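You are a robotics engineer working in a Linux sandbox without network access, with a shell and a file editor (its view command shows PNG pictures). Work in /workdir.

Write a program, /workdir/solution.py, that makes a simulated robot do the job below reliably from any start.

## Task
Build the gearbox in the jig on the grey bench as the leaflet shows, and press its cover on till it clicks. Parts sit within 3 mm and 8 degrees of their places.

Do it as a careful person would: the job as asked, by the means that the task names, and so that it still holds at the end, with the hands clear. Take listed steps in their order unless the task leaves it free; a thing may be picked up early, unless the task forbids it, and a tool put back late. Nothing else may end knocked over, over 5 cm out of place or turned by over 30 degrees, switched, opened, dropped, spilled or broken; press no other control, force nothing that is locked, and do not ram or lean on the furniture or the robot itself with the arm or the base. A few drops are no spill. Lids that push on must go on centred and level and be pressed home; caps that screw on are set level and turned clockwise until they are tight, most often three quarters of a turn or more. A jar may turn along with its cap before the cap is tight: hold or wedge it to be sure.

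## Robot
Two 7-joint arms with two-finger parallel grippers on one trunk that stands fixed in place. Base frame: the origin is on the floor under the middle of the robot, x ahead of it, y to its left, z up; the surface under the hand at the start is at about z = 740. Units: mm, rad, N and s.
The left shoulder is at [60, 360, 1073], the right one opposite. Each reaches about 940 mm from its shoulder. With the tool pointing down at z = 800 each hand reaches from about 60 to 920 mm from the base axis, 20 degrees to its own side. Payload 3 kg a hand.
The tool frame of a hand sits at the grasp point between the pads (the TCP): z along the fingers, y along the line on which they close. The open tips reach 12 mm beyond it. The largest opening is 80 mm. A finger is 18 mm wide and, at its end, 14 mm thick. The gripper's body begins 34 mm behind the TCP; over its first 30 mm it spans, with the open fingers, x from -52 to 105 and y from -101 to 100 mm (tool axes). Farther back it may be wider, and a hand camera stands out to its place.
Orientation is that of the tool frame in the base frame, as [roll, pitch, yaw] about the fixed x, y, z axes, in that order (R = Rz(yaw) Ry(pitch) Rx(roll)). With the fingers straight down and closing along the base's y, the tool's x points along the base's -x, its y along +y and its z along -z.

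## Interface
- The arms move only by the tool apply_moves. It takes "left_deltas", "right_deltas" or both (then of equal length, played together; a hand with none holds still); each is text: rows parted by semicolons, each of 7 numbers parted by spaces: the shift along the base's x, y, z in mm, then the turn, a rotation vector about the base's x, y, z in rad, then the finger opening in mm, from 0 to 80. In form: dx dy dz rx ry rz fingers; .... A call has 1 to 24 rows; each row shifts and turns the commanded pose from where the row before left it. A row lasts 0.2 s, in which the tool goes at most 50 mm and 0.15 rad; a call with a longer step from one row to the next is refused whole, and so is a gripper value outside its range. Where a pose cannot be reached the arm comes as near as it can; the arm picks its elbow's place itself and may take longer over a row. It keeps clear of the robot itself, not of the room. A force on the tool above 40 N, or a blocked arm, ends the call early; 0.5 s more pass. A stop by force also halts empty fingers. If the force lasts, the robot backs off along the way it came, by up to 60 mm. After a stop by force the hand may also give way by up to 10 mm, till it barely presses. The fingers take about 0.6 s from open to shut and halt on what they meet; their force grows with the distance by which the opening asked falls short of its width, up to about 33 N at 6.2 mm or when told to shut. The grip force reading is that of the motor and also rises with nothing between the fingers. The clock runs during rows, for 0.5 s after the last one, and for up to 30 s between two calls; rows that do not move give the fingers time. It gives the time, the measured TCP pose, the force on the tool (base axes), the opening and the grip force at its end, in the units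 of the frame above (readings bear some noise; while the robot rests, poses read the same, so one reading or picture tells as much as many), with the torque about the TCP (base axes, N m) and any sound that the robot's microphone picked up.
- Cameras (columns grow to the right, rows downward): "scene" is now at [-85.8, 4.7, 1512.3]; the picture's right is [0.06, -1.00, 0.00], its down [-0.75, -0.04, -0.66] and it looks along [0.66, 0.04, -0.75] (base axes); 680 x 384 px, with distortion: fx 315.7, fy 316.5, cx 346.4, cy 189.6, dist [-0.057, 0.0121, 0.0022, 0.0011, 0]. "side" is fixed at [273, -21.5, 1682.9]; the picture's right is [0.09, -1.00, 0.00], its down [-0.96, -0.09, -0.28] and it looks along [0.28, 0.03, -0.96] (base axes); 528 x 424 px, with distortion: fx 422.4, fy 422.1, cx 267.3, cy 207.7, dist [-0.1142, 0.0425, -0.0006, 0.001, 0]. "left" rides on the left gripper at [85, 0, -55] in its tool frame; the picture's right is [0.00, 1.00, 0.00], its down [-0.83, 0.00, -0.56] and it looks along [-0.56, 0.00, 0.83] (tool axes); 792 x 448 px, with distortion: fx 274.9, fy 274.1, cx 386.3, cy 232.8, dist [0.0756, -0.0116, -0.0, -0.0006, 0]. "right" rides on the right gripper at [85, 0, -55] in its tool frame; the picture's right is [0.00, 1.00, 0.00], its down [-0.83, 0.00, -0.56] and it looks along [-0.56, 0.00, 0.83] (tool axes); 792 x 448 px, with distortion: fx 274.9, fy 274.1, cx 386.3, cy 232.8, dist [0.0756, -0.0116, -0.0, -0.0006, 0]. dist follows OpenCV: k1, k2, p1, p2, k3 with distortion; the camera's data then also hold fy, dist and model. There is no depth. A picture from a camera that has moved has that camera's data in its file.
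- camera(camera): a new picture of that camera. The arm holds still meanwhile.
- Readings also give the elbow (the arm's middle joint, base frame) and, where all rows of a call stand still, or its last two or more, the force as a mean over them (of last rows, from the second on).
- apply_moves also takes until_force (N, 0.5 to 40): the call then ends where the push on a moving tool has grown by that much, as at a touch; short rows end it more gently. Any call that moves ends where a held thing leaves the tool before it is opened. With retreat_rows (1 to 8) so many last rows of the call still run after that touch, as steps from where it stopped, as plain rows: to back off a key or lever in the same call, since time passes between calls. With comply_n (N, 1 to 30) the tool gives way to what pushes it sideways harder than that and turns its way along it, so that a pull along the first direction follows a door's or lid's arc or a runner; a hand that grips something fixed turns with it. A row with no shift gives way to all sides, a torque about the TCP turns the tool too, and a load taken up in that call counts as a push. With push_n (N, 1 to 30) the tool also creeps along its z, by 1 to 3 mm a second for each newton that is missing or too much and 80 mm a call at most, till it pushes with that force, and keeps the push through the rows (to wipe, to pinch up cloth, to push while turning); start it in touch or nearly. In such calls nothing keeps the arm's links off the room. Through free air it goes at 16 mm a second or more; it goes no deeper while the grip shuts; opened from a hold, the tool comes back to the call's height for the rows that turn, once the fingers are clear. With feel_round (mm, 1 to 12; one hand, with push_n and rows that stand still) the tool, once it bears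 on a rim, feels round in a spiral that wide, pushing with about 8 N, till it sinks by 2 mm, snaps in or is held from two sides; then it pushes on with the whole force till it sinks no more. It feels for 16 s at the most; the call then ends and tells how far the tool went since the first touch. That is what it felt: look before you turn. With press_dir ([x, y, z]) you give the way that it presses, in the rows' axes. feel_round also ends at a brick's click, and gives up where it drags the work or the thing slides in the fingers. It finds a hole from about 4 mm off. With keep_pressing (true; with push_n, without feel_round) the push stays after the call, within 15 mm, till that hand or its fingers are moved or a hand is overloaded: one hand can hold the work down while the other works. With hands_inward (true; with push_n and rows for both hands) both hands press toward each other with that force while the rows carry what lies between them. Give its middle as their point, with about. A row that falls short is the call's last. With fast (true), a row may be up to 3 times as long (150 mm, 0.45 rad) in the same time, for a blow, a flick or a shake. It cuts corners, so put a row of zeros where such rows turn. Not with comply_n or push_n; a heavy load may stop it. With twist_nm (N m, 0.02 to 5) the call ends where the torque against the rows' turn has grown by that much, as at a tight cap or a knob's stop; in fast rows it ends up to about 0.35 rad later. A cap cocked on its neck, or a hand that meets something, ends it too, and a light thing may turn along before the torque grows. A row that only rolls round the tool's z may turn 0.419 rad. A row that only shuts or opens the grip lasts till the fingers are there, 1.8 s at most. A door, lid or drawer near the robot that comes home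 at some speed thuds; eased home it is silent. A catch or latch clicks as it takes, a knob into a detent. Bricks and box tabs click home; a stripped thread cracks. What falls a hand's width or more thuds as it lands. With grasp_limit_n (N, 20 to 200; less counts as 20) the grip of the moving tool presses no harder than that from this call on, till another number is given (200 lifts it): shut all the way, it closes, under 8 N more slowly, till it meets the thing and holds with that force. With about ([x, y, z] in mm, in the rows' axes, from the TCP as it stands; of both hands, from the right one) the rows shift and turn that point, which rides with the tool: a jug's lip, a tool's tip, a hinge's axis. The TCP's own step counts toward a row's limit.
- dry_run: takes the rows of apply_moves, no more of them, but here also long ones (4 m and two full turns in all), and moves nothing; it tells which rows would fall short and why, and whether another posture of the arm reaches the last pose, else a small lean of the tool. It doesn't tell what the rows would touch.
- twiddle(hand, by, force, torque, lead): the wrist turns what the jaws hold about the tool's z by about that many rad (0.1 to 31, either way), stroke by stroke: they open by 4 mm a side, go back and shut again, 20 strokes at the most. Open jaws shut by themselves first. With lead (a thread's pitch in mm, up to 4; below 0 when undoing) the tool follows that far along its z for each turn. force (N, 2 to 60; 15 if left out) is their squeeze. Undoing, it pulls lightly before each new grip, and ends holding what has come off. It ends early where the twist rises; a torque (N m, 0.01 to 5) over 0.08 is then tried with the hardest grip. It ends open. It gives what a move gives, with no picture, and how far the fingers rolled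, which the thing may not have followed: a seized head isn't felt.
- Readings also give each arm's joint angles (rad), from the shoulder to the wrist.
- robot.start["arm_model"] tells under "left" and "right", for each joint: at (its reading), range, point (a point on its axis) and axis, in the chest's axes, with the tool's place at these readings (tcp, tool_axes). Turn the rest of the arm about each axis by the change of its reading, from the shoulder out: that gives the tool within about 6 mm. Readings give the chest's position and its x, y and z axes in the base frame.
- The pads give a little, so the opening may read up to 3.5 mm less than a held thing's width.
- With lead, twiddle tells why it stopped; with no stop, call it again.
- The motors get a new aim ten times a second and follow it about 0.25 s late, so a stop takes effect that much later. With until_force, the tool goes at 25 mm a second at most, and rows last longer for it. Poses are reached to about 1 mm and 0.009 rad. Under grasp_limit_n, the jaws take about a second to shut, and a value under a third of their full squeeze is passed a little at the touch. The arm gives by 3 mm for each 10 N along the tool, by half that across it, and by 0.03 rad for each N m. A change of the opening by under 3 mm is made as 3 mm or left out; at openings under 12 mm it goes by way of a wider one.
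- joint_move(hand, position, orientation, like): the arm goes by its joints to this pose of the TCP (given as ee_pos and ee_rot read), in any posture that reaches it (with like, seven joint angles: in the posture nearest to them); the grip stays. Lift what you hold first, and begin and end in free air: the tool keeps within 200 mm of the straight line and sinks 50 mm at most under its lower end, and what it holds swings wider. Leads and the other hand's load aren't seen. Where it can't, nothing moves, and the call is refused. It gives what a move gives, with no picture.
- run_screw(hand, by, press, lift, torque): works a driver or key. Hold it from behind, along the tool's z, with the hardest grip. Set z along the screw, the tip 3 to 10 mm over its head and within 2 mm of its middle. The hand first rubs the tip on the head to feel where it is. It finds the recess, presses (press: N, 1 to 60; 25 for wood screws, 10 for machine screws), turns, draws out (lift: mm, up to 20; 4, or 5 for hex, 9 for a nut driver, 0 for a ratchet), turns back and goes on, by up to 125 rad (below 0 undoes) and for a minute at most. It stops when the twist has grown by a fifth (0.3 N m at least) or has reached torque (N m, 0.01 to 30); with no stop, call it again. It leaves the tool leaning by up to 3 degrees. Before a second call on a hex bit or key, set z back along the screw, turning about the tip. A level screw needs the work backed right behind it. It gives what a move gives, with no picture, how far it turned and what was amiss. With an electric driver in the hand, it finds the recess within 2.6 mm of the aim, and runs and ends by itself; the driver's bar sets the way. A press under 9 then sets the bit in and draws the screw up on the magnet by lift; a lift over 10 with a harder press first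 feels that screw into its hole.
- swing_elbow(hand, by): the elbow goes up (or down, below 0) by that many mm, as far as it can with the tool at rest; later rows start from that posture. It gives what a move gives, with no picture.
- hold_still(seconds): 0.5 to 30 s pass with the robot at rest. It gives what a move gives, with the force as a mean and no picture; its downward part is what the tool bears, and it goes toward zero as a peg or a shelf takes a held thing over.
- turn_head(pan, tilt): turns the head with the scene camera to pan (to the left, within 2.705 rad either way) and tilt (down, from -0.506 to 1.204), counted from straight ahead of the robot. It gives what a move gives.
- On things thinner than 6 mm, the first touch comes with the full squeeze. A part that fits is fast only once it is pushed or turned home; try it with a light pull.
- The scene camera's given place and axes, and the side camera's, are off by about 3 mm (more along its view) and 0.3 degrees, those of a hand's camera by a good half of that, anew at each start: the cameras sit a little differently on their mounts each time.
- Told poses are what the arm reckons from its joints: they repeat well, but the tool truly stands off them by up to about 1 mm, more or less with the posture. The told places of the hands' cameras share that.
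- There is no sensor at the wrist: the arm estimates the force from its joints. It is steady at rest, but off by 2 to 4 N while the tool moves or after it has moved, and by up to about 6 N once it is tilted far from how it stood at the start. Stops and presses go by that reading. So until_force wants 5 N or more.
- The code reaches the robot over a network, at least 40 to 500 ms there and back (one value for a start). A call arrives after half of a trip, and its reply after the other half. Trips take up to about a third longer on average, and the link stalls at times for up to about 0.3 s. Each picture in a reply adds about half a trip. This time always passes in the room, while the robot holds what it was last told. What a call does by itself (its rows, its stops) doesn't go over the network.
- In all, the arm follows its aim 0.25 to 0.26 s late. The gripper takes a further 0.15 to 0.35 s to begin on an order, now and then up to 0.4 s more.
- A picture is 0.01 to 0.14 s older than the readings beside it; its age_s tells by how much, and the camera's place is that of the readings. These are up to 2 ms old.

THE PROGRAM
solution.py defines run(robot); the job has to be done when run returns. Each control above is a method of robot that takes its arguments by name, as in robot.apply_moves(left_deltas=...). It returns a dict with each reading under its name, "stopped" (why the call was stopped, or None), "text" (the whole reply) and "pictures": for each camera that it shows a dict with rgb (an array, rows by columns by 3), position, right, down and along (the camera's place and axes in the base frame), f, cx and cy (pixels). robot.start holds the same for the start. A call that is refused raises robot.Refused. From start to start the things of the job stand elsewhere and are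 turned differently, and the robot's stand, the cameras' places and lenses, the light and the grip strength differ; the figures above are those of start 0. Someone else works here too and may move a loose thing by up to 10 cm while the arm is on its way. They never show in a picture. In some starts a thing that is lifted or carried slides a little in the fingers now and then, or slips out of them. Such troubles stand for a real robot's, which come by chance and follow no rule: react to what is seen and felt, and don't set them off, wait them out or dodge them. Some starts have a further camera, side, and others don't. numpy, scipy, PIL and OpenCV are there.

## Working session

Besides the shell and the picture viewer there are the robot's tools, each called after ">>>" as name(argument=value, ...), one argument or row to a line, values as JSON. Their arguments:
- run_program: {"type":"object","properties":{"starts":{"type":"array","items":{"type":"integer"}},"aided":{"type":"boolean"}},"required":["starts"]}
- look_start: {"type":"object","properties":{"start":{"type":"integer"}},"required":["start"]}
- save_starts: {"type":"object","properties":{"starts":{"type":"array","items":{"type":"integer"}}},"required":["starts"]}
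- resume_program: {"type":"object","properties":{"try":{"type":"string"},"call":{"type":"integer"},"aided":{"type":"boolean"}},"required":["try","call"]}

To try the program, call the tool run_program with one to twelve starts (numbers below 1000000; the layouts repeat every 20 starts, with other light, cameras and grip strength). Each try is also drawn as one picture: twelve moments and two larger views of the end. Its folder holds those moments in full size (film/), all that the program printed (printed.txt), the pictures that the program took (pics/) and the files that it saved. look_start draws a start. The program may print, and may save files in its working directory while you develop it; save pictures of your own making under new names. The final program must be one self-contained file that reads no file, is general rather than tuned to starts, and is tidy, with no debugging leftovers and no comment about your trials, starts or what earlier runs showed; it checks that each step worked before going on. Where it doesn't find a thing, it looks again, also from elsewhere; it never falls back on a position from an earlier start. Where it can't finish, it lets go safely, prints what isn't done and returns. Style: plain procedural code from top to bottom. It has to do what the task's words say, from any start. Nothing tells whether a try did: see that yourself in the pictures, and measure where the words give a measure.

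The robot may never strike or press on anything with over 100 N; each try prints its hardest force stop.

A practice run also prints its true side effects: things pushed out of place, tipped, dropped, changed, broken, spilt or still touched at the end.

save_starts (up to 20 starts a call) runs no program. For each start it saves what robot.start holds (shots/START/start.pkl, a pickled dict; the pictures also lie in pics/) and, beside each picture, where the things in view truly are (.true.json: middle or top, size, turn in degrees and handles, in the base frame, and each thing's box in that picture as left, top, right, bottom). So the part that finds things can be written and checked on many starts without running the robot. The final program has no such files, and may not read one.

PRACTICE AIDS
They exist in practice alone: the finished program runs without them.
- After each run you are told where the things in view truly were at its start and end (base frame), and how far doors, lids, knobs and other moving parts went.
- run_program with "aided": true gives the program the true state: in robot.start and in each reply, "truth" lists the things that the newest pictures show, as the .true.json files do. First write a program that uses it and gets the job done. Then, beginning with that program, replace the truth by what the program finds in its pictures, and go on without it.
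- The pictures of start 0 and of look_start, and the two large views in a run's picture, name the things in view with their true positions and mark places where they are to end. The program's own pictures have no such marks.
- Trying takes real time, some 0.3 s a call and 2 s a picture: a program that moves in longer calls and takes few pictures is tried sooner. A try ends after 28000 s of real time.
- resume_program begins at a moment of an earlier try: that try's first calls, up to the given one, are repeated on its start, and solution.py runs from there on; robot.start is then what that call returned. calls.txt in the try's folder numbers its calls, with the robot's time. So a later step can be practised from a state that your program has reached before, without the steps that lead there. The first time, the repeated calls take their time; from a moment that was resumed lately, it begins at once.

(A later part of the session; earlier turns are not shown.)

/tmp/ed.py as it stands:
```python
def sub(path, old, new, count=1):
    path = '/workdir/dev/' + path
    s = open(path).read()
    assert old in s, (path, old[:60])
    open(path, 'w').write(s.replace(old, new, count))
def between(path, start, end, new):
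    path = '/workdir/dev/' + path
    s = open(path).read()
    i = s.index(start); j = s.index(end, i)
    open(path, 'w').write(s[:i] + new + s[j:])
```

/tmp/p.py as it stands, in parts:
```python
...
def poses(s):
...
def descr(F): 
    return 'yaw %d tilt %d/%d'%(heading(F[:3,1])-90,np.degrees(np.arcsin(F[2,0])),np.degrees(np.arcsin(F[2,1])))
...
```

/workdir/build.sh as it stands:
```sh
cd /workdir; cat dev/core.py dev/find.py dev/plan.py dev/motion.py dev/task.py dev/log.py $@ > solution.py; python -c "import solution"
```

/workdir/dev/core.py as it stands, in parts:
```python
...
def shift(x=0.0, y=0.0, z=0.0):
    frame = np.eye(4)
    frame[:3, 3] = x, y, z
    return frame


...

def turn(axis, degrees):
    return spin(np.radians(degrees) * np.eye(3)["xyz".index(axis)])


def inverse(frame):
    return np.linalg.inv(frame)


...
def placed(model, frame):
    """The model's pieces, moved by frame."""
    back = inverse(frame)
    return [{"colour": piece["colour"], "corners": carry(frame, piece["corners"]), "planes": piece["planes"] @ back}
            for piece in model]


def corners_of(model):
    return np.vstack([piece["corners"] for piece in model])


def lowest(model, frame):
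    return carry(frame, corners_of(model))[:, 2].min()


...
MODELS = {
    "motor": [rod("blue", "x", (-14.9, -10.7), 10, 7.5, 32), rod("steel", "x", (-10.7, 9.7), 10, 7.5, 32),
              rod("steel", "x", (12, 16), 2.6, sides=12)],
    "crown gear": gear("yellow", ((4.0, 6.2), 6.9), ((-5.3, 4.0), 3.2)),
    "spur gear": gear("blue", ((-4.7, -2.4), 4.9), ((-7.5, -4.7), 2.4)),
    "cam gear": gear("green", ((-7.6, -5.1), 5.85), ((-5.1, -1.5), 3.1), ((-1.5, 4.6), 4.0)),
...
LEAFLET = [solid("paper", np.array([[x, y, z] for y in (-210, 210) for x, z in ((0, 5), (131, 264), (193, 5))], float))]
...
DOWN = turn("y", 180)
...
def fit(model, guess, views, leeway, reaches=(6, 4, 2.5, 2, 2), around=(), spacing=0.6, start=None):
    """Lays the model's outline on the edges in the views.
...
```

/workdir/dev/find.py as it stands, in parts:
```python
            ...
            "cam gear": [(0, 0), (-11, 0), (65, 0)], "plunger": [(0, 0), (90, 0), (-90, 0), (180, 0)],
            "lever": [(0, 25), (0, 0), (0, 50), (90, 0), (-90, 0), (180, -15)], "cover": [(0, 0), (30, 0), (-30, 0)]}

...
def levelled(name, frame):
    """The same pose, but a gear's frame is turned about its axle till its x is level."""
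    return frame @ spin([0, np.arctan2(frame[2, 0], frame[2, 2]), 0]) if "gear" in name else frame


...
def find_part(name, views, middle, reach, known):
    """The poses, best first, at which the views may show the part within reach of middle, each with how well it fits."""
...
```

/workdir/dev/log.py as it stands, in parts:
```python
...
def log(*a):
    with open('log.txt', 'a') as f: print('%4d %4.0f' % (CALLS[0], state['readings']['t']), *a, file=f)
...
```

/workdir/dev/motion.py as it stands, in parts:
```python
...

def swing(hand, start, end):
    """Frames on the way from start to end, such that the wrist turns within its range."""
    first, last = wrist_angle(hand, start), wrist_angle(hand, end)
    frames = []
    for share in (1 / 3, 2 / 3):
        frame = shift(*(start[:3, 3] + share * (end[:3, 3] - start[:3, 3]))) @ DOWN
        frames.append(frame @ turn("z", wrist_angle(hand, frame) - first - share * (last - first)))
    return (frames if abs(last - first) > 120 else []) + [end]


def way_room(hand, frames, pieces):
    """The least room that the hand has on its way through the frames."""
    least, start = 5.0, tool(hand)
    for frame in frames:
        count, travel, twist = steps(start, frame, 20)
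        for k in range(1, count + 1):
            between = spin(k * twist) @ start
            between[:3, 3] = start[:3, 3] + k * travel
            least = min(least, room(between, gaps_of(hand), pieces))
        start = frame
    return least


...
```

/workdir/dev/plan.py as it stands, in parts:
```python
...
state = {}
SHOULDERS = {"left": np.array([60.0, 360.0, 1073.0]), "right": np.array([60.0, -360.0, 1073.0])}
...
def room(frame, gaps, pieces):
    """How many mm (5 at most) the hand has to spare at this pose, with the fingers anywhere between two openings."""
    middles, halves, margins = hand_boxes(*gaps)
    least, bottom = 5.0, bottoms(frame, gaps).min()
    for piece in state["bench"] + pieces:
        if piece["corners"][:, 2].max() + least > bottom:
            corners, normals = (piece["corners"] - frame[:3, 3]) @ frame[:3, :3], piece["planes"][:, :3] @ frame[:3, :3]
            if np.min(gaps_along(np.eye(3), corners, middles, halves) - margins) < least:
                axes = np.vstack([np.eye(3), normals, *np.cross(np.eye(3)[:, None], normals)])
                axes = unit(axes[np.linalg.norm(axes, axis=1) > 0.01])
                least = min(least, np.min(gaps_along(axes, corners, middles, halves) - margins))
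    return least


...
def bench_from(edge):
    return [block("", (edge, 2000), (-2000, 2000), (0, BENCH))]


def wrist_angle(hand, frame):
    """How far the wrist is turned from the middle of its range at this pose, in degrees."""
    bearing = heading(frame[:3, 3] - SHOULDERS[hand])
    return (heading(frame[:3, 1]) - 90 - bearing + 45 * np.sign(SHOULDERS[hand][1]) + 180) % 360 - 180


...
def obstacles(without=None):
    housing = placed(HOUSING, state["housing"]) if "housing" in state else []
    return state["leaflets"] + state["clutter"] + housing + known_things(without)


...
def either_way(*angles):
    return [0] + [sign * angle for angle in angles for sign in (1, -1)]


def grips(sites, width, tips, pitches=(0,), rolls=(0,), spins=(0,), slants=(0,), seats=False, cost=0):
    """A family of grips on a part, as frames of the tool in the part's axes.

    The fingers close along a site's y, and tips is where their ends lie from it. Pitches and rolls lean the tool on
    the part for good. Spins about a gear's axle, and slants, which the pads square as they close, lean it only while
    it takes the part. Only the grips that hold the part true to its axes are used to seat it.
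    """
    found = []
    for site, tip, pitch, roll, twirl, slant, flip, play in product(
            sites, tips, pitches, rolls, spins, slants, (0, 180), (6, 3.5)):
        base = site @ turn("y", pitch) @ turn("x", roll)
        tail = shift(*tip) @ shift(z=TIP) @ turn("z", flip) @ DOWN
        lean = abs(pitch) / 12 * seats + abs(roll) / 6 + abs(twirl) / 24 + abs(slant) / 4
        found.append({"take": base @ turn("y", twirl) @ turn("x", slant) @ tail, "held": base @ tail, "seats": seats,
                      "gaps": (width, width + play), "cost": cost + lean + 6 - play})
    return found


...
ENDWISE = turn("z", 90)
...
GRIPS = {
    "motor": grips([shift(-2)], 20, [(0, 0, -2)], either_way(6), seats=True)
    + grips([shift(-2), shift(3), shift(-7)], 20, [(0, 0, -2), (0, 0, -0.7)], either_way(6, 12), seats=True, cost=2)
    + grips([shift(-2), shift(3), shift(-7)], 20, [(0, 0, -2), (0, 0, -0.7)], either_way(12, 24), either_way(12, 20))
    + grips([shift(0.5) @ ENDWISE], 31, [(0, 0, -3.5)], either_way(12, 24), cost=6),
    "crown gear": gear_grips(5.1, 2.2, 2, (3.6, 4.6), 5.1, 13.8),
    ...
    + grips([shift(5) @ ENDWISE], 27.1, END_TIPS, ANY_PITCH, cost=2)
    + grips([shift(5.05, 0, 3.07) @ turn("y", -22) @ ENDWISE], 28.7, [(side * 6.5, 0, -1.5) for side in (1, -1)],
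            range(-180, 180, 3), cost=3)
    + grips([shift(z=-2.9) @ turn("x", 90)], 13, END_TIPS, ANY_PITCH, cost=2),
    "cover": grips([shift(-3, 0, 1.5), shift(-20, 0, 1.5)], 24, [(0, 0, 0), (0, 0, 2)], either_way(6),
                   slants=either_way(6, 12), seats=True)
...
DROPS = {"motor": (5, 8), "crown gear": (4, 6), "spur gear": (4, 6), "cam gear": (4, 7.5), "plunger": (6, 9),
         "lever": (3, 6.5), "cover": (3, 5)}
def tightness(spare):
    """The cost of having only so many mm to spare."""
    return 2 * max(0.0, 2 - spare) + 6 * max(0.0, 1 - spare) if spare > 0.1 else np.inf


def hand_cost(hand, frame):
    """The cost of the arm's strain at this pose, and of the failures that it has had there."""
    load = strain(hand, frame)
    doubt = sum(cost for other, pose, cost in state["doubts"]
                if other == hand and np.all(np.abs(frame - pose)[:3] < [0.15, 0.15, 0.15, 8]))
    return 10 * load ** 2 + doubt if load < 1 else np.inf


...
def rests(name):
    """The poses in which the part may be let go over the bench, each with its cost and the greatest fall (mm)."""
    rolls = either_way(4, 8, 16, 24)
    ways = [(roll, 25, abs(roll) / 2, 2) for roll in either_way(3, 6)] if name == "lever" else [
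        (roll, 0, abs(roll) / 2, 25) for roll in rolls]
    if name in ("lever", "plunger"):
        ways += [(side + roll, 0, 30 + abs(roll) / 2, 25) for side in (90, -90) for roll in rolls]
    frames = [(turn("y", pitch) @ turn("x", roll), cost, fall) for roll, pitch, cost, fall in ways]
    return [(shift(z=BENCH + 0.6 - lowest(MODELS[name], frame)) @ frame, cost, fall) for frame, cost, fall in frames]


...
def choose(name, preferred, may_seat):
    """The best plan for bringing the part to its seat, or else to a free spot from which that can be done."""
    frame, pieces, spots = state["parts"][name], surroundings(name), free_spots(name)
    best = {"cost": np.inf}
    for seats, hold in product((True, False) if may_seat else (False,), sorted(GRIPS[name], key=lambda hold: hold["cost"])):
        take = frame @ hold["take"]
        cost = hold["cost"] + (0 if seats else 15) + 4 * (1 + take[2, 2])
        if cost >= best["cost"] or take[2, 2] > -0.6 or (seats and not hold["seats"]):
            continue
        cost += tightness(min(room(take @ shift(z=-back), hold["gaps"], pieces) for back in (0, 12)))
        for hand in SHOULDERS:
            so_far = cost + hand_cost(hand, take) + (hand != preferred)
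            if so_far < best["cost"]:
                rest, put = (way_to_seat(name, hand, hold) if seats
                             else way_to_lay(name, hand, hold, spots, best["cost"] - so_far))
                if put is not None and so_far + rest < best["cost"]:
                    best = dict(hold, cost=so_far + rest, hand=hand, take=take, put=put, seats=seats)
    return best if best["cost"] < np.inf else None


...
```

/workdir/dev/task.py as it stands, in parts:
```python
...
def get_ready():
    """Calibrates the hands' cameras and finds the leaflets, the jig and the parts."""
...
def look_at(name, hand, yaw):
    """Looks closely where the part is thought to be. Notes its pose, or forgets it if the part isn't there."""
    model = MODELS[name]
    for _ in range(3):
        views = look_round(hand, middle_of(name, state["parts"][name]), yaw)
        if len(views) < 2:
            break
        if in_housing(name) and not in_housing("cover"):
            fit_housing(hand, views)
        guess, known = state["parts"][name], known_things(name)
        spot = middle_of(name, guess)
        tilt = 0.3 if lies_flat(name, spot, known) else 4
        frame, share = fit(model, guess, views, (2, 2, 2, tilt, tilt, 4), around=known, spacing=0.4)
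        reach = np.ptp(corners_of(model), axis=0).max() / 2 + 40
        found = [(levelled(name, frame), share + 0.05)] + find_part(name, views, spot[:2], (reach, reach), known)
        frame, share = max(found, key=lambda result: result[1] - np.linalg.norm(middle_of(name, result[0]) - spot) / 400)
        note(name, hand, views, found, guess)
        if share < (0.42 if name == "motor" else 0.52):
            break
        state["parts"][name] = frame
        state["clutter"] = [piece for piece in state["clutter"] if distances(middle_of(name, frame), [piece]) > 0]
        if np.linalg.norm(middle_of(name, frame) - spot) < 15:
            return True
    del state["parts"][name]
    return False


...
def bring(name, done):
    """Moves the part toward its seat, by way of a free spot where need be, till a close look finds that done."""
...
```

>>> run_program(
  starts=[6],
  aided=true,
)

```text
start 6: the program ran to its end; ended at 113 s after 98 calls; force stops 0; side effects: none; picture: runs/027_start6/film.png
truly, at the start (base frame, mm): pinion motor middle [504.0, 156.0, 748.0], turned 102.0 degrees; yellow crown gear middle [735.0, 118.0, 745.0], turned 48.0 degrees; blue spur gear middle [575.0, 197.0, 760.0], turned -90.0 degrees; green cam gear middle [575.0, 113.0, 760.0], turned -90.0 degrees; white plunger middle [575.0, -160.0, 757.0], turned 90.0 degrees; black lever middle [664.0, -25.0, 743.0], turned -146.0 degrees; labelled cover middle [739.0, -158.0, 744.0], turned -88.0 degrees; open housing middle [615.0, -20.0, 754.0], turned -90.0 degrees; pond disc middle [600.0, -405.0, 754.0], turned -90.0 degrees; orange fish middle [730.0, -360.0, 759.0], turned -140.0 degrees; orange fish middle [730.0, -404.0, 759.0], turned -90.0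 degrees; gearbox leaflet middle [892.0, -61.0, 873.0], turned -88.0 degrees; orange fish middle [730.0, -448.0, 759.0], turned -40.0 degrees
truly, at the end (base frame, mm): pinion motor middle [504.0, 156.0, 748.0], turned 102.0 degrees; yellow crown gear middle [735.0, 118.0, 745.0], turned 48.0 degrees; blue spur gear middle [575.0, 197.0, 760.0], turned -90.0 degrees; green cam gear middle [575.0, 113.0, 760.0], turned -90.0 degrees; white plunger middle [575.0, -160.0, 757.0], turned 90.0 degrees; black lever middle [664.0, -25.0, 743.0], turned -146.0 degrees; labelled cover middle [739.0, -158.0, 744.0], turned -88.0 degrees; game tub middle [615.0, -619.0, 755.0], turned -90.0 degrees; game motor middle [566.0, -781.0, 748.0], turned -4.0 degrees; pond disc middle [600.0, -405.0, 754.0], turned -90.0 degrees; purple fish middle [730.0, -580.0, 759.0], turned -15.0 degrees; purple fish middle [730.0, -536.0, 759.0], turned -65.0 degrees
0 0 body 41.4 2.1:0.1 2.1:0.0 1.2:0.2 1.2:0.2 0.2:0.5 0.2:0.4 -0.0:3.1 -0.0:4.0 -0.0:6.8 -0.0:12.1
20 0 body 31.1 2.8:1.0 1.8:1.4 1.8:1.4 0.7:0.6 0.7:0.7 -0.2:1.6 -0.2:1.8 -0.2:4.7 -0.2:4.7 -0.2:11.0 -0.3:20.5
35 0 body 14.4 2.7:2.1 2.7:2.1 1.4:1.2 0.2:1.6 0.3:1.7 -0.2:2.0 -0.2:2.3 -0.2:4.6 -0.2:4.8 -0.3:17.2
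44 0 body 3.7 2.4:2.0 2.4:1.9 1.3:1.8 1.3:2.0 0.4:1.7 0.4:1.8 -0.1:3.3 -0.1:5.7 -0.1:5.5 -0.0:16.4
-20 0 body 14.5 1.4:-0.5 1.5:-0.5 0.7:-1.2 0.7:-1.2 -0.2:-0.3 -0.2:-0.2 -0.1:1.7 -0.1:4.8 -0.2:10.7 -0.1:16.8
0 12 body 25.4 2.7:0.5 1.7:-0.4 1.7:-0.3 0.7:-0.3 0.7:-0.3 0.1:1.1 0.1:1.3 0.1:3.4 -0.0:8.9 -0.0:13.7
0 0 body 41.4 2.6:0.1 2.6:0.1 1.6:0.5 1.6:0.5 0.5:-0.2 0.6:-0.2 -0.2:0.7 -0.2:0.7 -0.1:2.2 -0.1:8.3 -0.1:17.3
The gearbox is built and its cover has clicked.
```

```bash
cd /tmp; python - <<'EOF'
from ed import *
between('plan.py', '    + grips([shift(5.05, 0, 3.07)', '    + grips([shift(z=-2.9)', '''    + sum((grips([shift(18.6, 0, 7.9) @ turn("y", -25) @ turn("z", side * 3) @ shift(-14.3) @ ENDWISE for side in (0, 1, -1)],
                 28.6, [(side * (9.2 - depth), 0, -depth) for side in (1, -1)], range(-150, 151, 3), cost=20 - 12 * depth)
           for depth in (0.6, 1, 1.4)), [])
''')
sub('plan.py', 'abs(roll) / 2, 2) for roll in either_way(3, 6)]', 'abs(roll) / 2, 4.5) for roll in either_way(3, 6)]')
sub('plan.py', '30 + abs(roll) / 2, 25)', '50 + abs(roll) / 2, 25)')
sub('plan.py', 'BENCH + 0.6 - lowest', 'BENCH + 0.5 - lowest')
EOF
cd /workdir; export OMP_NUM_THREADS=1; cat > /tmp/c.py <<'EOF'
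import sys; sys.path.insert(0,'/tmp')
from p import *
import time
H,L,P=poses(6)
state['housing']=H; state['bench']=bench_from(H[0,3]-368); state['doubts']=[]; state['clutter']=[]; state['leaflets']=placed(LEAFLET,L@shift(-3))
for side in (90,-90):
  for yaw in (-90,0):
    F=turn('z',yaw)@turn('y',3)@turn('x',side); F=shift(495,-14,740-lowest(MODELS['lever'],F))@F
    state['parts']={'lever':F}
    t=time.time(); p=choose('lever',None,True)
    print(side,yaw,f"{p['cost']:.1f} {p['hand']} w{p['gaps']} take {descr(p['take'])} room {room(p['take'],p['gaps'],obstacles('lever')):.1f} put {p['put'][:3,3].round()} {descr(p['put'])}", 'low', lowest(MODELS['lever'],p['put']@inverse(p['held'])).round(1), round(time.time()-t,1))
EOF
python /tmp/c.py
```

```text
90 -90 41.3 right w(28.6, 34.6) take yaw -204 tilt 46/0 room 0.2 put [299. -22. 756.] yaw 33 tilt -42/0 low 744.2 9.2
90 0 41.3 left w(28.6, 34.6) take yaw -114 tilt 46/0 room 0.2 put [304.  -9. 756.] yaw -27 tilt -42/0 low 744.2 8.1
-90 -90 38.0 left w(28.6, 34.6) take yaw 24 tilt 46/0 room 0.2 put [300. -25. 756.] yaw -2 tilt -42/0 low 744.2 7.7
-90 0 38.0 right w(28.6, 34.6) take yaw -245 tilt 46/0 room 0.2 put [300. -25. 756.] yaw -2 tilt -42/0 low 744.2 7.4
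```

```bash
cd /workdir; cat > dev/x.py <<'EOF'

DROPS["cam gear"] = (7, 7.5)
def build():
    get_ready()
    for name in ("cam gear", "lever"):
        log('RESULT', name, bring(name, seated))
EOF
sh build.sh dev/x.py
```

```text
(no output)
```

>>> run_program(
  starts=[5,6],
  aided=true,
)

```text
start 5: the program ran to its end; ended at 544 s after 283 calls; force stops 0; side effects: none; picture: runs/028_start5/film.png
truly, at the start (base frame, mm): pinion motor middle [494.0, 156.0, 748.0], turned 74.0 degrees; yellow crown gear middle [521.0, -62.0, 745.0], turned -56.0 degrees; blue spur gear middle [575.0, 197.0, 760.0], turned -90.0 degrees; green cam gear middle [575.0, 113.0, 760.0], turned -90.0 degrees; white plunger middle [575.0, -160.0, 757.0], turned 90.0 degrees; black lever middle [575.0, 44.0, 746.0], turned -133.0 degrees; labelled cover middle [631.0, -185.0, 744.0], turned -94.0 degrees; gearbox leaflet middle [839.0, -17.0, 873.0], turned -94.0 degrees; orange fish middle [730.0, -360.0, 759.0], turned -140.0 degrees; open housing middle [615.0, -20.0, 754.0], turned -90.0 degrees; orange fish middle [730.0, -404.0, 759.0], turned -90.0 degrees; pond disc middle [600.0, -405.0, 754.0], turned -90.0 degrees; orange fish middle [730.0, -448.0, 759.0], turned -40.0 degrees; purple fish middle [730.0, -492.0, 759.0], turned -115.0 degrees; purple fish middle [730.0, -536.0, 759.0], turned -65.0 degrees
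truly, at the end (base frame, mm): pinion motor middle [494.0, 156.0, 748.0], turned 74.0 degrees; yellow crown gear middle [521.0, -62.0, 745.0], turned -56.0 degrees; green cam gear middle [616.0, -19.0, 758.0], turned -91.0 degrees; white plunger middle [575.0, -160.0, 757.0], turned 90.0 degrees; black lever middle [621.0, -38.0, 757.0], turned -90.0 degrees; labelled cover middle [631.0, -185.0, 744.0], turned -94.0 degrees; game tub middle [615.0, -619.0, 755.0], turned -90.0 degrees; game motor middle [566.0, -781.0, 748.0], turned -4.0 degrees; pond disc middle [600.0, -405.0, 754.0], turned -90.0 degrees; purple fish middle [730.0, -580.0, 759.0], turned -15.0 degrees; purple fish middle [730.0, -536.0, 759.0], turned -65.0 degrees
The gearbox is built and its cover has clicked.

start 6: the program ran to its end; ended at 451 s after 220 calls; force stops 0; side effects: none; picture: runs/028_start6/film.png
truly, at the start (base frame, mm): pinion motor middle [504.0, 156.0, 748.0], turned 102.0 degrees; yellow crown gear middle [735.0, 118.0, 745.0], turned 48.0 degrees; blue spur gear middle [575.0, 197.0, 760.0], turned -90.0 degrees; green cam gear middle [575.0, 113.0, 760.0], turned -90.0 degrees; white plunger middle [575.0, -160.0, 757.0], turned 90.0 degrees; black lever middle [664.0, -25.0, 743.0], turned -146.0 degrees; labelled cover middle [739.0, -158.0, 744.0], turned -88.0 degrees; open housing middle [615.0, -20.0, 754.0], turned -90.0 degrees; pond disc middle [600.0, -405.0, 754.0], turned -90.0 degrees; orange fish middle [730.0, -360.0, 759.0], turned -140.0 degrees; orange fish middle [730.0, -404.0, 759.0], turned -90.0 degrees; gearbox leaflet middle [892.0, -61.0, 873.0], turned -88.0 degrees; orange fish middle [730.0, -448.0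, 759.0], turned -40.0 degrees
truly, at the end (base frame, mm): pinion motor middle [504.0, 156.0, 748.0], turned 102.0 degrees; yellow crown gear middle [735.0, 118.0, 745.0], turned 48.0 degrees; blue spur gear middle [575.0, 197.0, 760.0], turned -90.0 degrees; green cam gear middle [615.0, -19.0, 758.0], turned -90.0 degrees; white plunger middle [575.0, -160.0, 757.0], turned 90.0 degrees; black lever middle [620.0, -37.0, 757.0], turned -89.0 degrees; labelled cover middle [739.0, -158.0, 744.0], turned -88.0 degrees; game tub middle [615.0, -619.0, 755.0], turned -90.0 degrees; game motor middle [566.0, -781.0, 748.0], turned -4.0 degrees; pond disc middle [600.0, -405.0, 754.0], turned -90.0 degrees; purple fish middle [730.0, -580.0, 759.0], turned -15.0 degrees; purple fish middle [730.0, -536.0, 759.0], turned -65.0 degrees
The gearbox is built and its cover has clicked.
```

```bash
cd /workdir; for s in 5 6; do echo == $s; tail -n +5 runs/028_start$s/log.txt | cut -c1-200; done
```

```text
== 5
  55   92 look cam gear right ['0.91', '0.87'] at [575.4 113.1 760. ] moved [-0.2  1.   0.   0.6  0.  -0.2] T[-0.4 -0.1 -0. ] y-90 t0 H [615.1 -19.5 760.2]
  57   92 plan cam gear right seat c3.3 (11.7, 17.7) take [567.1 113.1 770.7] y0 p0 r0 put [606.8 -19.  775.8] y0 p0 r0 drop 7.0
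  60  102    hand [-0.2 -0.1 -0.1] [-0.3  0.1  0.2] 0.61 gap 18.2 T[-0.4 -0.1 -0. ] y-90 t0 
  67  108    hand [ 0.  -0.1  0. ] [-0.1  0.1  0.1] 0.17 gap 10.4 T[-0.4  0.2  0. ] y-89 t2 
  70  113    hand [-0.   0.5 -0.3] [ 0.   0.1 -0. ] 0.36 gap 10.4 T[0.2 0.1 0.3] y-89 t2 Hagain [0.5 0.2 0.1] 0.99
  85  132 look cam gear right ['0.98', '0.94'] SEAT [ 0.1  0.5  0.   0.2 -0.1 -0.4] T[ 0.4  0.3 -0.3] y-90 t22 H [615.1 -19.8 760.4]
  85  132 RESULT cam gear True
  94  150 look lever right ['0.50', '0.46'] at [579.2  47.  747.5] moved [-0.2  0.2 -0.  -9.7 -1.1 -2.2] T[-0.5  0.1  0.3] y-133 t53 H [615.1 -19.8 760.4]
  94  150 .. look_at ['lever', 'right'] False
 126  210 look lever left ['0.65'] at [578.8  47.1 747.2] moved [ 0.1 -0.5 -0.1 -7.1 -1.2 -3.1] T[ 0.  -0.   0.4] y-133 t53 H [615.1 -19.8 760.4]
 126  210 .. search ['lever'] True
 136  228 look lever right ['0.68', '0.65'] at [578.5  47.2 747.4] moved [ 0.1 -0.3 -0.1  0.8  1.   2.4] T[ 0.2 -0.2  0.5] y-133 t53 H [615.1 -19.8 760.4]
 138  228 plan lever right RELAY c19.3 (28.6, 34.6) take [571.4  43.3 760.4] y157 p-18 r-1 put [451.    3.5 755.8] y-177 p29 r0 drop -6.5
 141  244    hand [0.2 0.3 1.6] [ 0.9  3.3 -1.2] 0.99 gap 34.4 T[ 0.2 -0.2  0.5] y-133 t53 
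 145  248    hand [-1.7 -0.1  0. ] [-2.6  5.7  1.2] 0.67 gap 25.4 T[2.  1.6 0.4] y-136 t63 
 147  251 .. take ['lever'] None
 157  266 look lever right ['0.40', '0.29'] at [580.7  47.9 747.9] moved [ -2.1   0.7   0.8 -14.6   4.    4.6] T[-1.  -0.1  0.3] y-136 t74 H [615.1 -19.8 760.4]
 157  266 .. look_at ['lever', 'right'] False
 189  348 look lever left ['0.63'] at [580.3  48.1 747.3] moved [-0.2  0.1 -0.6 -3.6 -0.9  1.9] T[-0.5 -0.3  0.7] y-136 t74 H [615.1 -19.8 760.4]
 189  348 .. search ['lever'] True
 196  368 look lever left ['0.73', '0.66'] at [579.9  48.1 748.1] moved [ 0.  -0.8 -0.1 -0.6  0.3 -1.2] T[-0.  -0.4 -0.2] y-136 t74 H [615.1 -19.8 760.4]
 199  394 plan lever right RELAY c40.8 (28.6, 32.1) take [574.5  41.8 760.1] y157 p-26 r-9 put [450.5   4.8 755.9] y176 p41 r0 drop -3.8
 208  416 look lever right ['0.73', '0.68'] at [580.1  48.  748.2] moved [-0.1 -0.   0.1  2.5  0.5 -0.3] T[-0.2 -0.4 -0.3] y-136 t74 H [615.1 -19.8 760.4]
 210  416 plan lever right RELAY c37.0 (28.6, 34.6) take [574.8  41.9 760.4] y156 p-27 r-8 put [450.7   4.8 755.9] y176 p38 r0 drop -4.5
 213  442    hand [ 0.4 -0.3  0.6] [ 0.1 -0.1 -0.4] 0.13 gap 34.4 T[-0.2 -0.4 -0.3] y-136 t74 
 224  452    hand [0. 0. 0.] [ 0. -0.  0.] 0.00 gap 27.5 T[-0.1 -0.2  0.8] y-136 t75 
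 227  458    hand [0.1 1.  1.1] [-3.  -1.1 -3. ] 0.83 gap 27.4 T[-1.2  0.   0.3] y-93 t23 
 246  481 look lever right ['0.93', '0.88'] at [463.7  10.3 749.1] moved [ 1.4 -1.3 -3.4  0.4 -1.8 -0.4] T[0.4 0.  0.6] y-90 t25 H [615.2 -19.7 760.2]
 248  481 plan lever right seat c1.3 (6.4, 12.4) take [463.6   3.7 759.7] y89 p-22 r0 put [620.4 -34.4 773.6] y89 p0 r0 drop 4.0
 251  495    hand [0.1 0.4 2.4] [-0.2  0.9  0.3] 0.99 gap 12.2 T[0.4 0.  0.6] y-90 t25 
 260  504    hand [0.  0.6 1.4] [-0.4  0.3 -0.9] 0.98 gap 5.6 T[-0.3 -1.   0.6] y-91 t24 
 263  508    hand [-0.   0.6  0.5] [ 0.7 -0.7 -0.7] 0.92 gap 5.6 T[-0.   0.1  0.4] y-91 t2 Hagain [ 1.6 -0.   0.1] 0.99
 281  529 look lever right ['0.80', '0.76'] SEAT [-1.2  0.3 -0.2  1.3 -0.8  0.5] T[-0.  -1.8  0.8] y-90 t0 H [615.5 -19.8 760.1]
 281  529 RESULT lever True
 283  544 end 531
== 6
  55   94 look cam gear right ['0.77', '0.72'] at [574.8 113.4 760.2] moved [-0.7 -0.  -0.3 -1.8  0.   0.2] T[ 0.2 -0.4 -0.2] y-90 t0 H [615.  -20.  760.2]
  57   94 plan cam gear right seat c3.3 (11.7, 17.7) take [566.5 113.3 770.9] y0 p0 r0 put [606.7 -19.5 775.8] y0 p0 r0 drop 7.0
  61  110    hand [-0.1  0.1 -0.1] [ 0.3 -0.   0.2] 0.45 gap 17.7 T[ 0.2 -0.4 -0.2] y-90 t0 
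  69  118    hand [-0.1 -0.2  0.1] [ 0.3  0.  -0. ] 0.19 gap 9.9 T[ 0.2 -0.  -0.2] y-90 t0 
  72  123    hand [-0.   0.3 -0.1] [-0.2 -0.1 -0. ] 0.37 gap 9.9 T[0.2 0.5 0.1] y-90 t0 Hagain [-0.2 -0.5 -0.1] 0.99
  89  145 look cam gear right ['1.01', '0.96'] SEAT [ 0.1 -0.1  0.1  1.  -0.   0.4] T[ 0.2 -0.5 -0.2] y-90 t22 H [614.9 -20.  760.4]
  89  145 RESULT cam gear True
  98  184 look lever right ['0.77', '0.72', '0.25'] at [669.2 -23.1 743.2] moved [-0.7 -0.2 -0.1  0.  -0.9  1.1] T[-0.6  0.3 -0. ] y-146 t90 H [614.9 -20.  760.4]
 100  184 plan lever right RELAY c67.8 (13, 19) take [672.3 -17.7 754.3] y33 p-2 r0 put [493.1 -14.  754.6] y89 p0 r0 drop -13.6
 103  218    hand [ 0.1 -0.2  0.4] [ 0.2 -0.2  0. ] 0.92 gap 19.2 T[-0.6  0.3 -0. ] y-146 t90 
 115  230    hand [0.  0.  0.4] [0.3 0.6 0.2] 0.63 gap 12.0 T[-0.7 -0.6 -0. ] y-147 t89 
 118  236    hand [0.  0.3 0.4] [-0.8  0.7  1.7] 0.97 gap 12.0 T[-0.1 -0.3  0.8] y-90 t89 
 130  262 look lever right ['0.88', '0.82'] at [495.9 -20.8 743.4] moved [ 0.4  0.2  0.  -2.  -0.4  4.7] T[-0.2 -0.2 -0. ] y-90 t89 H [614.9 -20.  760.4]
 132  262 plan lever right RELAY c68.7 (13, 19) take [493.4 -26.6 754.5] y90 p1 r2 put [493.1 -24.8 755.2] y89 p5 r0 drop -13.6
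 135  291    hand [0.2 0.1 0.4] [ 1.6  0.9 -2.3] 0.93 gap 19.5 T[-0.2 -0.2 -0. ] y-90 t89 
 139  296 .. settle ['right'] False
 140  297 .. take ['lever'] None
 149  319 look lever right ['0.94', '0.92'] at [494.5 -21.9 743.1] moved [ 1.1  0.3 -1.4  0.4  0.3 -3.1] T[ 0.3 -0.   0.1] y-90 t90 H [614.9 -20.  760.4]
 151  319 plan lever right RELAY c41.3 (28.6, 34.6) take [498.5 -26.4 755.9] y25 p45 r0 put [297.9 -25.2 755.8] y-3 p-45 r0 drop -3.1
 154  352    hand [-0.   0.1  0.3] [-3.5  0.1  0.6] 0.71 gap 34.8 T[ 0.3 -0.   0.1] y-90 t90 
 158  356    hand [-0.   0.3  0.3] [-1.9  1.3  0.2] 0.66 gap 27.6 T[ 0.4 -0.   1. ] y-91 t94 
 161  362    hand [-0.   0.2  0.7] [-1.5  0.9  1.5] 1.00 gap 27.6 T[-1.3 -0.4  0.3] y-87 t26 
 165  367 .. in_reach ['right'] False
 167  371 .. travel ['right'] False
 168  371 .. in_reach ['left'] False
 170  371 .. in_reach ['right'] False
 172  371 .. in_reach ['right'] False
 189  392 look lever right ['0.93', '0.89'] at [309.8 -19.7 749.2] moved [ 1.9 -1.4 -5.   1.2 -3.   2.5] T[-0.1  0.1  0.4] y-87 t25 H [614.9 -19.8 760.4]
 191  392 plan lever right seat c3.6 (6.4, 12.4) take [309.6 -23.8 760.6] y92 p-9 r-1 put [620.1 -31.8 775. ] y90 p11 r0 drop 5.5
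 194  406    hand [0.2 0.1 1.5] [-0.7  0.  -0.1] 0.99 gap 12.3 T[-0.1  0.1  0.4] y-87 t25 
 203  416    hand [-0.2  0.3  1.7] [2.8 0.4 1.2] 0.85 gap 5.4 T[-0.   0.2  0.4] y-85 t25 
 206  421    hand [-0.2  0.5 -0.6] [ 2.2 -2.8  1.1] 0.98 gap 5.4 T[-0.2 -0.3  0.4] y-90 t3 Hagain [ 0.4  0.5 -0.1] 0.98
 218  436 look lever right ['0.78', '0.73'] SEAT [-0.7 -0.2 -0.2  1.5 -2.3  1.3] T[-0.2 -0.5  0.2] y-89 t0 H [615.  -19.6 760.6]
 218  436 RESULT lever True
 220  451 end 463
```

```bash
cd /workdir; sed -n 160,178p runs/028_start6/calls.txt | cut -c1-330; export OMP_NUM_THREADS=1; cat > /tmp/c.py <<'EOF'
import sys; sys.path.insert(0,'/tmp')
from p import *
from collections import Counter
state['bench']=[]
for n in MODELS:
    bad=Counter(); tot=Counter()
    for h in GRIPS[n]:
        w=h['gaps'][0]
        if h['gaps'][1]-w<5: continue
        r=room(shift(z=900)@h['held'],(w+1,w+6),placed(MODELS[n],shift(z=900)))
        tot[w]+=1
        if r<0.15: bad[w,round(r,1)]+=1
    print(n,dict(tot),sorted(bad.items())[:12])
EOF
python /tmp/c.py
```

```text
160 362.4 s apply_moves
161 362.5 s camera
162 364.0 s apply_moves
163 365.2 s apply_moves
164 366.7 s apply_moves
165 366.9 s dry_run
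166 367.0 s dry_run
167 371.1 s apply_moves
168 371.3 s dry_run
169 371.4 s dry_run
170 371.8 s dry_run
171 371.9 s dry_run
172 372.2 s dry_run
173 372.3 s dry_run
174 372.6 s dry_run
175 372.8 s dry_run
176 374.6 s apply_moves
177 378.3 s apply_moves
178 378.4 s camera
motor {20: 366, 31: 10} [((20, np.float64(-1.0)), 32), ((20, np.float64(-0.7)), 8), ((20, np.float64(-0.5)), 4), ((20, np.float64(-0.4)), 32), ((20, np.float64(-0.3)), 4), ((20, np.float64(-0.2)), 40), ((20, np.float64(-0.1)), 20), ((20, np.float64(0.0)), 4), ((20, np.float64(0.1)), 40)]
crown gear {2.2: 140, 13.8: 122} []
spur gear {2.3: 140, 9.8: 122} []
cam gear {12.2: 70, 11.7: 122} []
plunger {7.5: 42, 30: 360} []
lever {6.4: 42, 27.1: 360, 28.6: 3636, 13: 360} [((13, np.float64(-3.8)), 32), ((13, np.float64(-3.7)), 4), ((13, np.float64(-3.6)), 4), ((13, np.float64(-3.3)), 8), ((13, np.float64(-2.9)), 4), ((13, np.float64(-2.8)), 12), ((13, np.float64(-2.6)), 4), ((13, np.float64(-2.4)), 4), ((13, np.float64(-2.2)), 4), ((13, np.float64(-2.1)), 6), ((13, np.float64(-1.9)), 4), ((13, np.float64(-1.6)), 4)]
cover {24: 120, 72.1: 24} []
```

```bash
cd /tmp; python - <<'EOF'
from ed import *
sub('core.py', 'def turn(axis, degrees):', '@lru_cache(maxsize=2000)\ndef turn(axis, degrees):')
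sub('plan.py', '''        if piece["corners"][:, 2].max() + least > bottom:''', '''        if least > -3 and piece["corners"][:, 2].max() + least > bottom:''')
between('plan.py', '    + sum((grips([shift(18.6', '    "cover": grips(', '''    + sum((grips([shift(18.6, 0, 7.9) @ turn("y", -25) @ turn("z", skew) @ shift(-14.3) @ ENDWISE for skew in either_way(3, 6)],
                 28.6, [(side * (9.2 - depth), 0, -depth) for side in (1, -1)], range(-150, 151, 3), cost=26 - 14 * depth)
           for depth in (0.3, 0.8, 1.3)), [])
    + grips([shift(-2, 0, -2.9) @ turn("x", side) for side in (90, -90)], 13, [(0, 0, -2), (5, 0, -2), (-5, 0, -2)],
            either_way(6, 12, 24), cost=2),
''')
sub('plan.py', '''    for site, tip, pitch, roll, twirl, slant, flip, play in product(
            sites, tips, pitches, rolls, spins, slants, (0, 180), (6, 3.5)):''', '''    for site, tip, pitch, roll, twirl, slant, flip in product(sites, tips, pitches, rolls, spins, slants, (0, 180)):''')
sub('plan.py', '"gaps": (width, width + play), "cost": cost + lean + 6 - play})', '"width": width, "cost": cost + lean})')
between('plan.py', '''        cost += tightness(min(room''', '''        for hand in SHOULDERS:
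            so_far''', '''        extra, gaps = way_to_take(take, hold["width"], pieces)
        cost, hold = cost + extra, dict(hold, gaps=gaps)
''')
sub('plan.py', 'def hand_cost(', '''def way_to_take(frame, width, pieces):
    """The cost of coming to this pose with the fingers well open or only just open, and their openings shut and open."""
    ways = []
    for play in (3.5, 6):
        gaps = width, width + play
        spare = room(frame, gaps, pieces)
        if spare < 0.1:
            return min(ways + [(np.inf, gaps)])
        ways.append((6 - play + tightness(min(spare, room(frame @ shift(z=-12), gaps, pieces))), gaps))
    return min(ways)


def hand_cost(''')
sub('find.py', '(90, 0), (-90, 0), (180, -15)]', '(55, 15), (-55, 15), (90, 0), (-90, 0), (180, -15)]')
between('motion.py', 'def swing(', 'def way_room', '''def swing(hand, start, end):
    """Frames on the way from start to end, such that the wrist turns within its range and a leaning tool is righted."""
    first, last = wrist_angle(hand, start), wrist_angle(hand, end)
    wanted = [start[2, 2] > -0.87, abs(last - first) > 120, abs(last - first) > 120, end[2, 2] > -0.87]
    frames = []
    for share in np.linspace(0, 1, 4)[wanted]:
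        frame = shift(*(start[:3, 3] + share * (end[:3, 3] - start[:3, 3]))) @ DOWN
        frames.append(frame @ turn("z", wrist_angle(hand, frame) - first - share * (last - first)))
    return frames + [end]


''')
between('task.py', '        frame, share = fit(model, guess, views, (2, 2, 2, tilt', '        frame, share = max(found', '''        frame = fit(model, guess, views, (3, 3, 3, 2 * tilt, 2 * tilt, 8), (6, 4, 2.5), known)[0]
        frame, share = fit(model, frame, views, (2, 2, 2, tilt, tilt, 4), (3, 2, 2), known, 0.4)
        found = [(levelled(name, frame), share + 0.05)]
        if share < 0.8:
            reach = np.ptp(corners_of(model), axis=0).max() / 2 + 40
            found += find_part(name, views, spot[:2], (reach, reach), known)
''')
EOF
cd /workdir; sh build.sh; export OMP_NUM_THREADS=1; cat > /tmp/c.py <<'EOF'
import sys,time; sys.path.insert(0,'/tmp')
t=time.time()
from p import *
print(time.time()-t)
H,L,P=poses(6)
state['housing']=H; state['bench']=bench_from(H[0,3]-368); state['doubts']=[]; state['clutter']=[]; state['leaflets']=placed(LEAFLET,L@shift(-3))
for side in (90,-90):
  for yaw,pitch,dz in ((-90,3,0),(0,5,-.4),(50,0,-.3)):
    F=turn('z',yaw)@turn('y',pitch)@turn('x',side); F=shift(495,-14,740+dz-lowest(MODELS['lever'],F))@F
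    state['parts']={'lever':F}
    t=time.time(); p=choose('lever',None,True)
    print(side,yaw,f"{p['cost']:.1f} {p['hand']} w{p['gaps']} take {descr(p['take'])} room {room(p['take'],p['gaps'],obstacles('lever')):.1f} put {p['put'][:3,3].round()} {descr(p['put'])}", 'low', lowest(MODELS['lever'],p['put']@inverse(p['held'])).round(1), round(time.time()-t,1))
EOF
python /tmp/c.py &  python /tmp/p.py 1 5 6 10 12 16 19; wait
```

```text
1 0.9 
    motor: RELAY 19.5 left w(20, 26) take yaw -92 tilt 0/11 room 1.3 strain 0.00 put [545. -13. 759.] yaw -89 tilt 0/12
    lever: RELAY 17.7 right w(6.4, 12.4) take yaw 59 tilt 24/0 room 4.4 strain 0.00 put [553. -24. 760.] yaw -29 tilt 24/0
5 2.1 
    lever: RELAY 24.1 left w(28.6, 34.6) take yaw -22 tilt 21/2 room 2.1 strain 0.00 put [484. -27. 756.] yaw 3 tilt -27/0
6 3.9 
    motor: RELAY 17.4 right w(20, 26) take yaw -257 tilt 0/0 room 5.0 strain 0.00 put [500. -22. 758.] yaw -29 tilt 0/0
    lever: RELAY 75.4 left w(13, 19) take yaw -146 tilt 2/1 room 0.3 strain 0.00 put [494. -13. 754.] yaw -89 tilt 0/0
    cover: RELAY 20.0 right w(72.1, 78.1) take yaw 2 tilt -8/0 room 2.2 strain 0.00 put [445.  -1. 756.] yaw 0 tilt -9/0
10 3.2 
    crown gear: RELAY 19.2 left w(13.8, 19.8) take yaw -143 tilt 20/0 room 2.5 strain 0.00 put [607.  86. 756.] yaw 30 tilt 41/0
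    lever: RELAY 23.8 right w(28.6, 34.6) take yaw -3 tilt 1/0 room 2.4 strain 0.00 put [605.  74. 760.] yaw -180 tilt 0/0
12 0.8 
    lever: RELAY 18.0 right w(6.4, 12.4) take yaw -194 tilt -1/0 room 5.0 strain 0.00 put [597.  28. 761.] yaw -270 tilt -1/0
    cover: RELAY 20.2 right w(72.1, 78.1) take yaw 0 tilt -19/0 room 3.1 strain 0.00 put [543.  49. 757.] yaw 0 tilt -18/0
16 1.8 
    crown gear: RELAY 18.0 left w(13.8, 19.8) take yaw -125 tilt -4/0 room 3.3 strain 0.01 put [605. -20. 757.] yaw 0 tilt 17/0
    cam gear: seat 9.5 left w(11.7, 17.7) take yaw 0 tilt 0/0 room 1.0 strain 0.00 put [707. -20. 776.] yaw 0 tilt 0/0
    lever: seat 9.6 left w(6.4, 12.4) take yaw -137 tilt 14/7 room 2.2 strain 0.29 put [720. -32. 775.] yaw -89 tilt -12/0
19 0.8 
    motor: RELAY 22.0 right w(31, 37) take yaw 15 tilt 0/0 room 3.0 strain 0.00 put [497. -20. 757.] yaw 0 tilt 0/0
    cover: RELAY 28.1 right w(72.1, 78.1) take yaw -3 tilt -14/0 room 3.0 strain 0.00 put [441.  -1. 760.] yaw 0 tilt -29/0
0.48705291748046875
90 -90 44.8 right w(28.6, 34.6) take yaw -204 tilt 46/0 room 0.3 put [299. -22. 756.] yaw 33 tilt -42/0 low 744.2 2.8
90 0 56.7 left w(28.6, 34.6) take yaw -114 tilt 45/-1 room 0.6 put [302.  -9. 756.] yaw -27 tilt -42/0 low 744.1 1.6
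90 50 41.7 left w(28.6, 34.6) take yaw -65 tilt 41/0 room 1.1 put [299. -14. 756.] yaw -1 tilt -45/0 low 744.8 3.2
-90 -90 41.5 left w(28.6, 34.6) take yaw 24 tilt 46/0 room 0.3 put [299. -25. 756.] yaw -2 tilt -42/0 low 744.2 2.8
-90 0 53.4 right w(28.6, 34.6) take yaw -245 tilt 45/1 room 0.6 put [298. -25. 756.] yaw -2 tilt -42/0 low 744.1 1.9
-90 50 36.3 left w(28.6, 34.6) take yaw -195 tilt 44/0 room 1.1 put [299. -26. 756.] yaw 0 tilt -45/0 low 744.8 2.0
```

>>> run_program(
  starts=[40,41,44,48],
  aided=true,
)

```text
start 40: the program ran to its end; ended at 841 s after 475 calls; force stops 0; side effects: none; picture: runs/029_start40/film.png
truly, at the start (base frame, mm): pinion motor middle [470.0, 147.0, 748.0], turned 16.0 degrees; yellow crown gear middle [730.0, 85.0, 745.0], turned -7.0 degrees; blue spur gear middle [575.0, 197.0, 760.0], turned -90.0 degrees; green cam gear middle [575.0, 113.0, 760.0], turned -90.0 degrees; white plunger middle [575.0, -160.0, 757.0], turned 90.0 degrees; black lever middle [560.0, -256.0, 747.0], turned 7.0 degrees; labelled cover middle [715.0, -112.0, 744.0], turned -69.0 degrees; open housing middle [615.0, -20.0, 754.0], turned -90.0 degrees; orange fish middle [730.0, -360.0, 759.0], turned -140.0 degrees; pond disc middle [600.0, -405.0, 754.0], turned -90.0 degrees; orange fish middle [730.0, -404.0, 759.0], turned -90.0 degrees; orange fish middle [730.0, -448.0, 759.0], turned -40.0 degrees; purple fish middle [730.0, -492.0, 759.0], turned -115.0 degrees; gearbox leaflet middle [891.0, 45.0, 873.0], turned -83.0 degrees; purple fish middle [730.0, -536.0, 759.0], turned -65.0 degrees
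truly, at the end (base frame, mm): pinion motor middle [615.0, 17.0, 757.0], turned -90.0 degrees; yellow crown gear middle [615.0, -3.0, 758.0], turned -90.0 degrees; green cam gear middle [615.0, -20.0, 758.0], turned -90.0 degrees; white plunger middle [615.0, -56.0, 754.0], turned 90.0 degrees; black lever middle [560.0, -256.0, 747.0], turned 7.0 degrees; labelled cover middle [715.0, -112.0, 744.0], turned -69.0 degrees; pond disc middle [600.0, -405.0, 754.0], turned -90.0 degrees; open housing middle [615.0, -20.0, 754.0], turned -90.0 degrees; orange fish middle [730.0, -360.0, 759.0], turned -140.0 degrees; orange fish middle [730.0, -404.0, 759.0], turned -90.0 degrees
Not finished: the lever is not in its place.

start 41: the program ran to its end; ended at 820 s after 519 calls; force stops 0; side effects: none; picture: runs/029_start41/film.png
truly, at the start (base frame, mm): pinion motor middle [695.0, 93.0, 748.0], turned -93.0 degrees; yellow crown gear middle [758.0, 156.0, 745.0], turned -52.0 degrees; blue spur gear middle [625.0, 197.0, 760.0], turned -90.0 degrees; green cam gear middle [625.0, 113.0, 760.0], turned -90.0 degrees; white plunger middle [625.0, -160.0, 757.0], turned 90.0 degrees; black lever middle [648.0, -272.0, 747.0], turned 60.0 degrees; labelled cover middle [725.0, -185.0, 754.0], turned -90.0 degrees; pond disc middle [650.0, -405.0, 754.0], turned -90.0 degrees; orange fish middle [780.0, -360.0, 759.0], turned -140.0 degrees; orange fish middle [780.0, -404.0, 759.0], turned -90.0 degrees; open housing middle [665.0, -20.0, 754.0], turned -90.0 degrees; orange fish middle [780.0, -448.0, 759.0], turned -40.0 degrees; purple fish middle [780.0, -492.0, 759.0], turned -115.0 degrees; gearbox leaflet middle [903.0,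 -99.0, 873.0], turned -79.0 degrees; purple fish middle [780.0, -536.0, 759.0], turned -65.0 degrees; purple fish middle [780.0, -580.0, 759.0], turned -15.0 degrees
truly, at the end (base frame, mm): pinion motor middle [666.0, 17.0, 757.0], turned -90.0 degrees; yellow crown gear middle [666.0, -2.0, 758.0], turned -90.0 degrees; blue spur gear middle [665.0, -10.0, 758.0], turned -89.0 degrees; green cam gear middle [665.0, -19.0, 758.0], turned -90.0 degrees; white plunger middle [664.0, -55.0, 754.0], turned 90.0 degrees; black lever middle [671.0, -37.0, 757.0], turned -91.0 degrees; labelled cover middle [665.0, -19.0, 764.0], turned -90.0 degrees; game motor middle [616.0, -781.0, 748.0], turned -4.0 degrees; game tub middle [665.0, -619.0, 755.0], turned -90.0 degrees; pond disc middle [650.0, -405.0, 754.0], turned -90.0 degrees
The gearbox is built and its cover has clicked.

start 44: the program ran to its end; ended at 1220 s after 840 calls; force stops 1, the hardest at 40 N; side effects: none; picture: runs/029_start44/film.png
truly, at the start (base frame, mm): pinion motor middle [583.0, 64.0, 748.0], turned 60.0 degrees; yellow crown gear middle [549.0, -114.0, 745.0], turned 71.0 degrees; blue spur gear middle [625.0, 247.0, 760.0], turned -90.0 degrees; green cam gear middle [625.0, 163.0, 760.0], turned -90.0 degrees; white plunger middle [625.0, -110.0, 757.0], turned 90.0 degrees; black lever middle [684.0, -160.0, 747.0], turned 144.0 degrees; labelled cover middle [745.0, -130.0, 750.0], turned -91.0 degrees; pond disc middle [650.0, -355.0, 754.0], turned -90.0 degrees; orange fish middle [780.0, -310.0, 759.0], turned -140.0 degrees; orange fish middle [780.0, -354.0, 759.0], turned -90.0 degrees; orange fish middle [780.0, -398.0, 759.0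], turned -40.0 degrees; purple fish middle [780.0, -442.0, 759.0], turned -115.0 degrees; open housing middle [665.0, 30.0, 754.0], turned -90.0 degrees; purple fish middle [780.0, -486.0, 759.0], turned -65.0 degrees; purple fish middle [780.0, -530.0, 759.0], turned -15.0 degrees; gearbox leaflet middle [921.0, 17.0, 873.0], turned -102.0 degrees
truly, at the end (base frame, mm): pinion motor middle [665.0, 67.0, 757.0], turned -90.0 degrees; yellow crown gear middle [665.0, 47.0, 758.0], turned -90.0 degrees; blue spur gear middle [665.0, 38.0, 758.0], turned -90.0 degrees; green cam gear middle [665.0, 30.0, 758.0], turned -90.0 degrees; white plunger middle [551.0, 13.0, 744.0], turned 0.0 degrees; black lever middle [684.0, -160.0, 747.0], turned 144.0 degrees; labelled cover middle [745.0, -130.0, 750.0], turned -91.0 degrees; game motor middle [616.0, -731.0, 748.0], turned -4.0 degrees; game tub middle [665.0, -569.0, 755.0], turned -90.0 degrees
Not finished: the plunger is not in its place.

start 48: the program ran to its end; ended at 693 s after 468 calls; force stops 0; side effects: none; picture: runs/029_start48/film.png
truly, at the start (base frame, mm): pinion motor middle [679.0, -17.0, 748.0], turned -135.0 degrees; yellow crown gear middle [714.0, 106.0, 745.0], turned 157.0 degrees; blue spur gear middle [575.0, 197.0, 760.0], turned -90.0 degrees; green cam gear middle [575.0, 113.0, 760.0], turned -90.0 degrees; white plunger middle [575.0, -160.0, 757.0], turned 90.0 degrees; black lever middle [625.0, -214.0, 747.0], turned -122.0 degrees; labelled cover middle [736.0, -196.0, 744.0], turned -90.0 degrees; pond disc middle [600.0, -405.0, 754.0], turned -90.0 degrees; orange fish middle [730.0, -360.0, 759.0], turned -140.0 degrees; orange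 fish middle [730.0, -404.0, 759.0], turned -90.0 degrees; orange fish middle [730.0, -448.0, 759.0], turned -40.0 degrees; purple fish middle [730.0, -492.0, 759.0], turned -115.0 degrees; purple fish middle [730.0, -536.0, 759.0], turned -65.0 degrees; purple fish middle [730.0, -580.0, 759.0], turned -15.0 degrees; open housing middle [615.0, -20.0, 754.0], turned -90.0 degrees; game tub middle [615.0, -619.0, 755.0], turned -90.0 degrees
truly, at the end (base frame, mm): pinion motor middle [615.0, 17.0, 757.0], turned -92.0 degrees; yellow crown gear middle [616.0, -2.0, 758.0], turned -91.0 degrees; blue spur gear middle [615.0, -11.0, 758.0], turned -92.0 degrees; green cam gear middle [615.0, -19.0, 758.0], turned -91.0 degrees; white plunger middle [615.0, -55.0, 754.0], turned 91.0 degrees; black lever middle [621.0, -37.0, 757.0], turned -90.0 degrees; labelled cover middle [615.0, -20.0, 764.0], turned -90.0 degrees; game tub middle [615.0, -619.0, 755.0], turned -90.0 degrees; game motor middle [566.0, -781.0, 748.0], turned -4.0 degrees; pond disc middle [600.0, -405.0, 754.0], turned -90.0 degrees; purple fish middle [730.0, -580.0, 759.0], turned -15.0 degrees; purple fish middle [730.0, -536.0, 759.0], turned -65.0 degrees
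The gearbox is built and its cover has clicked.
```

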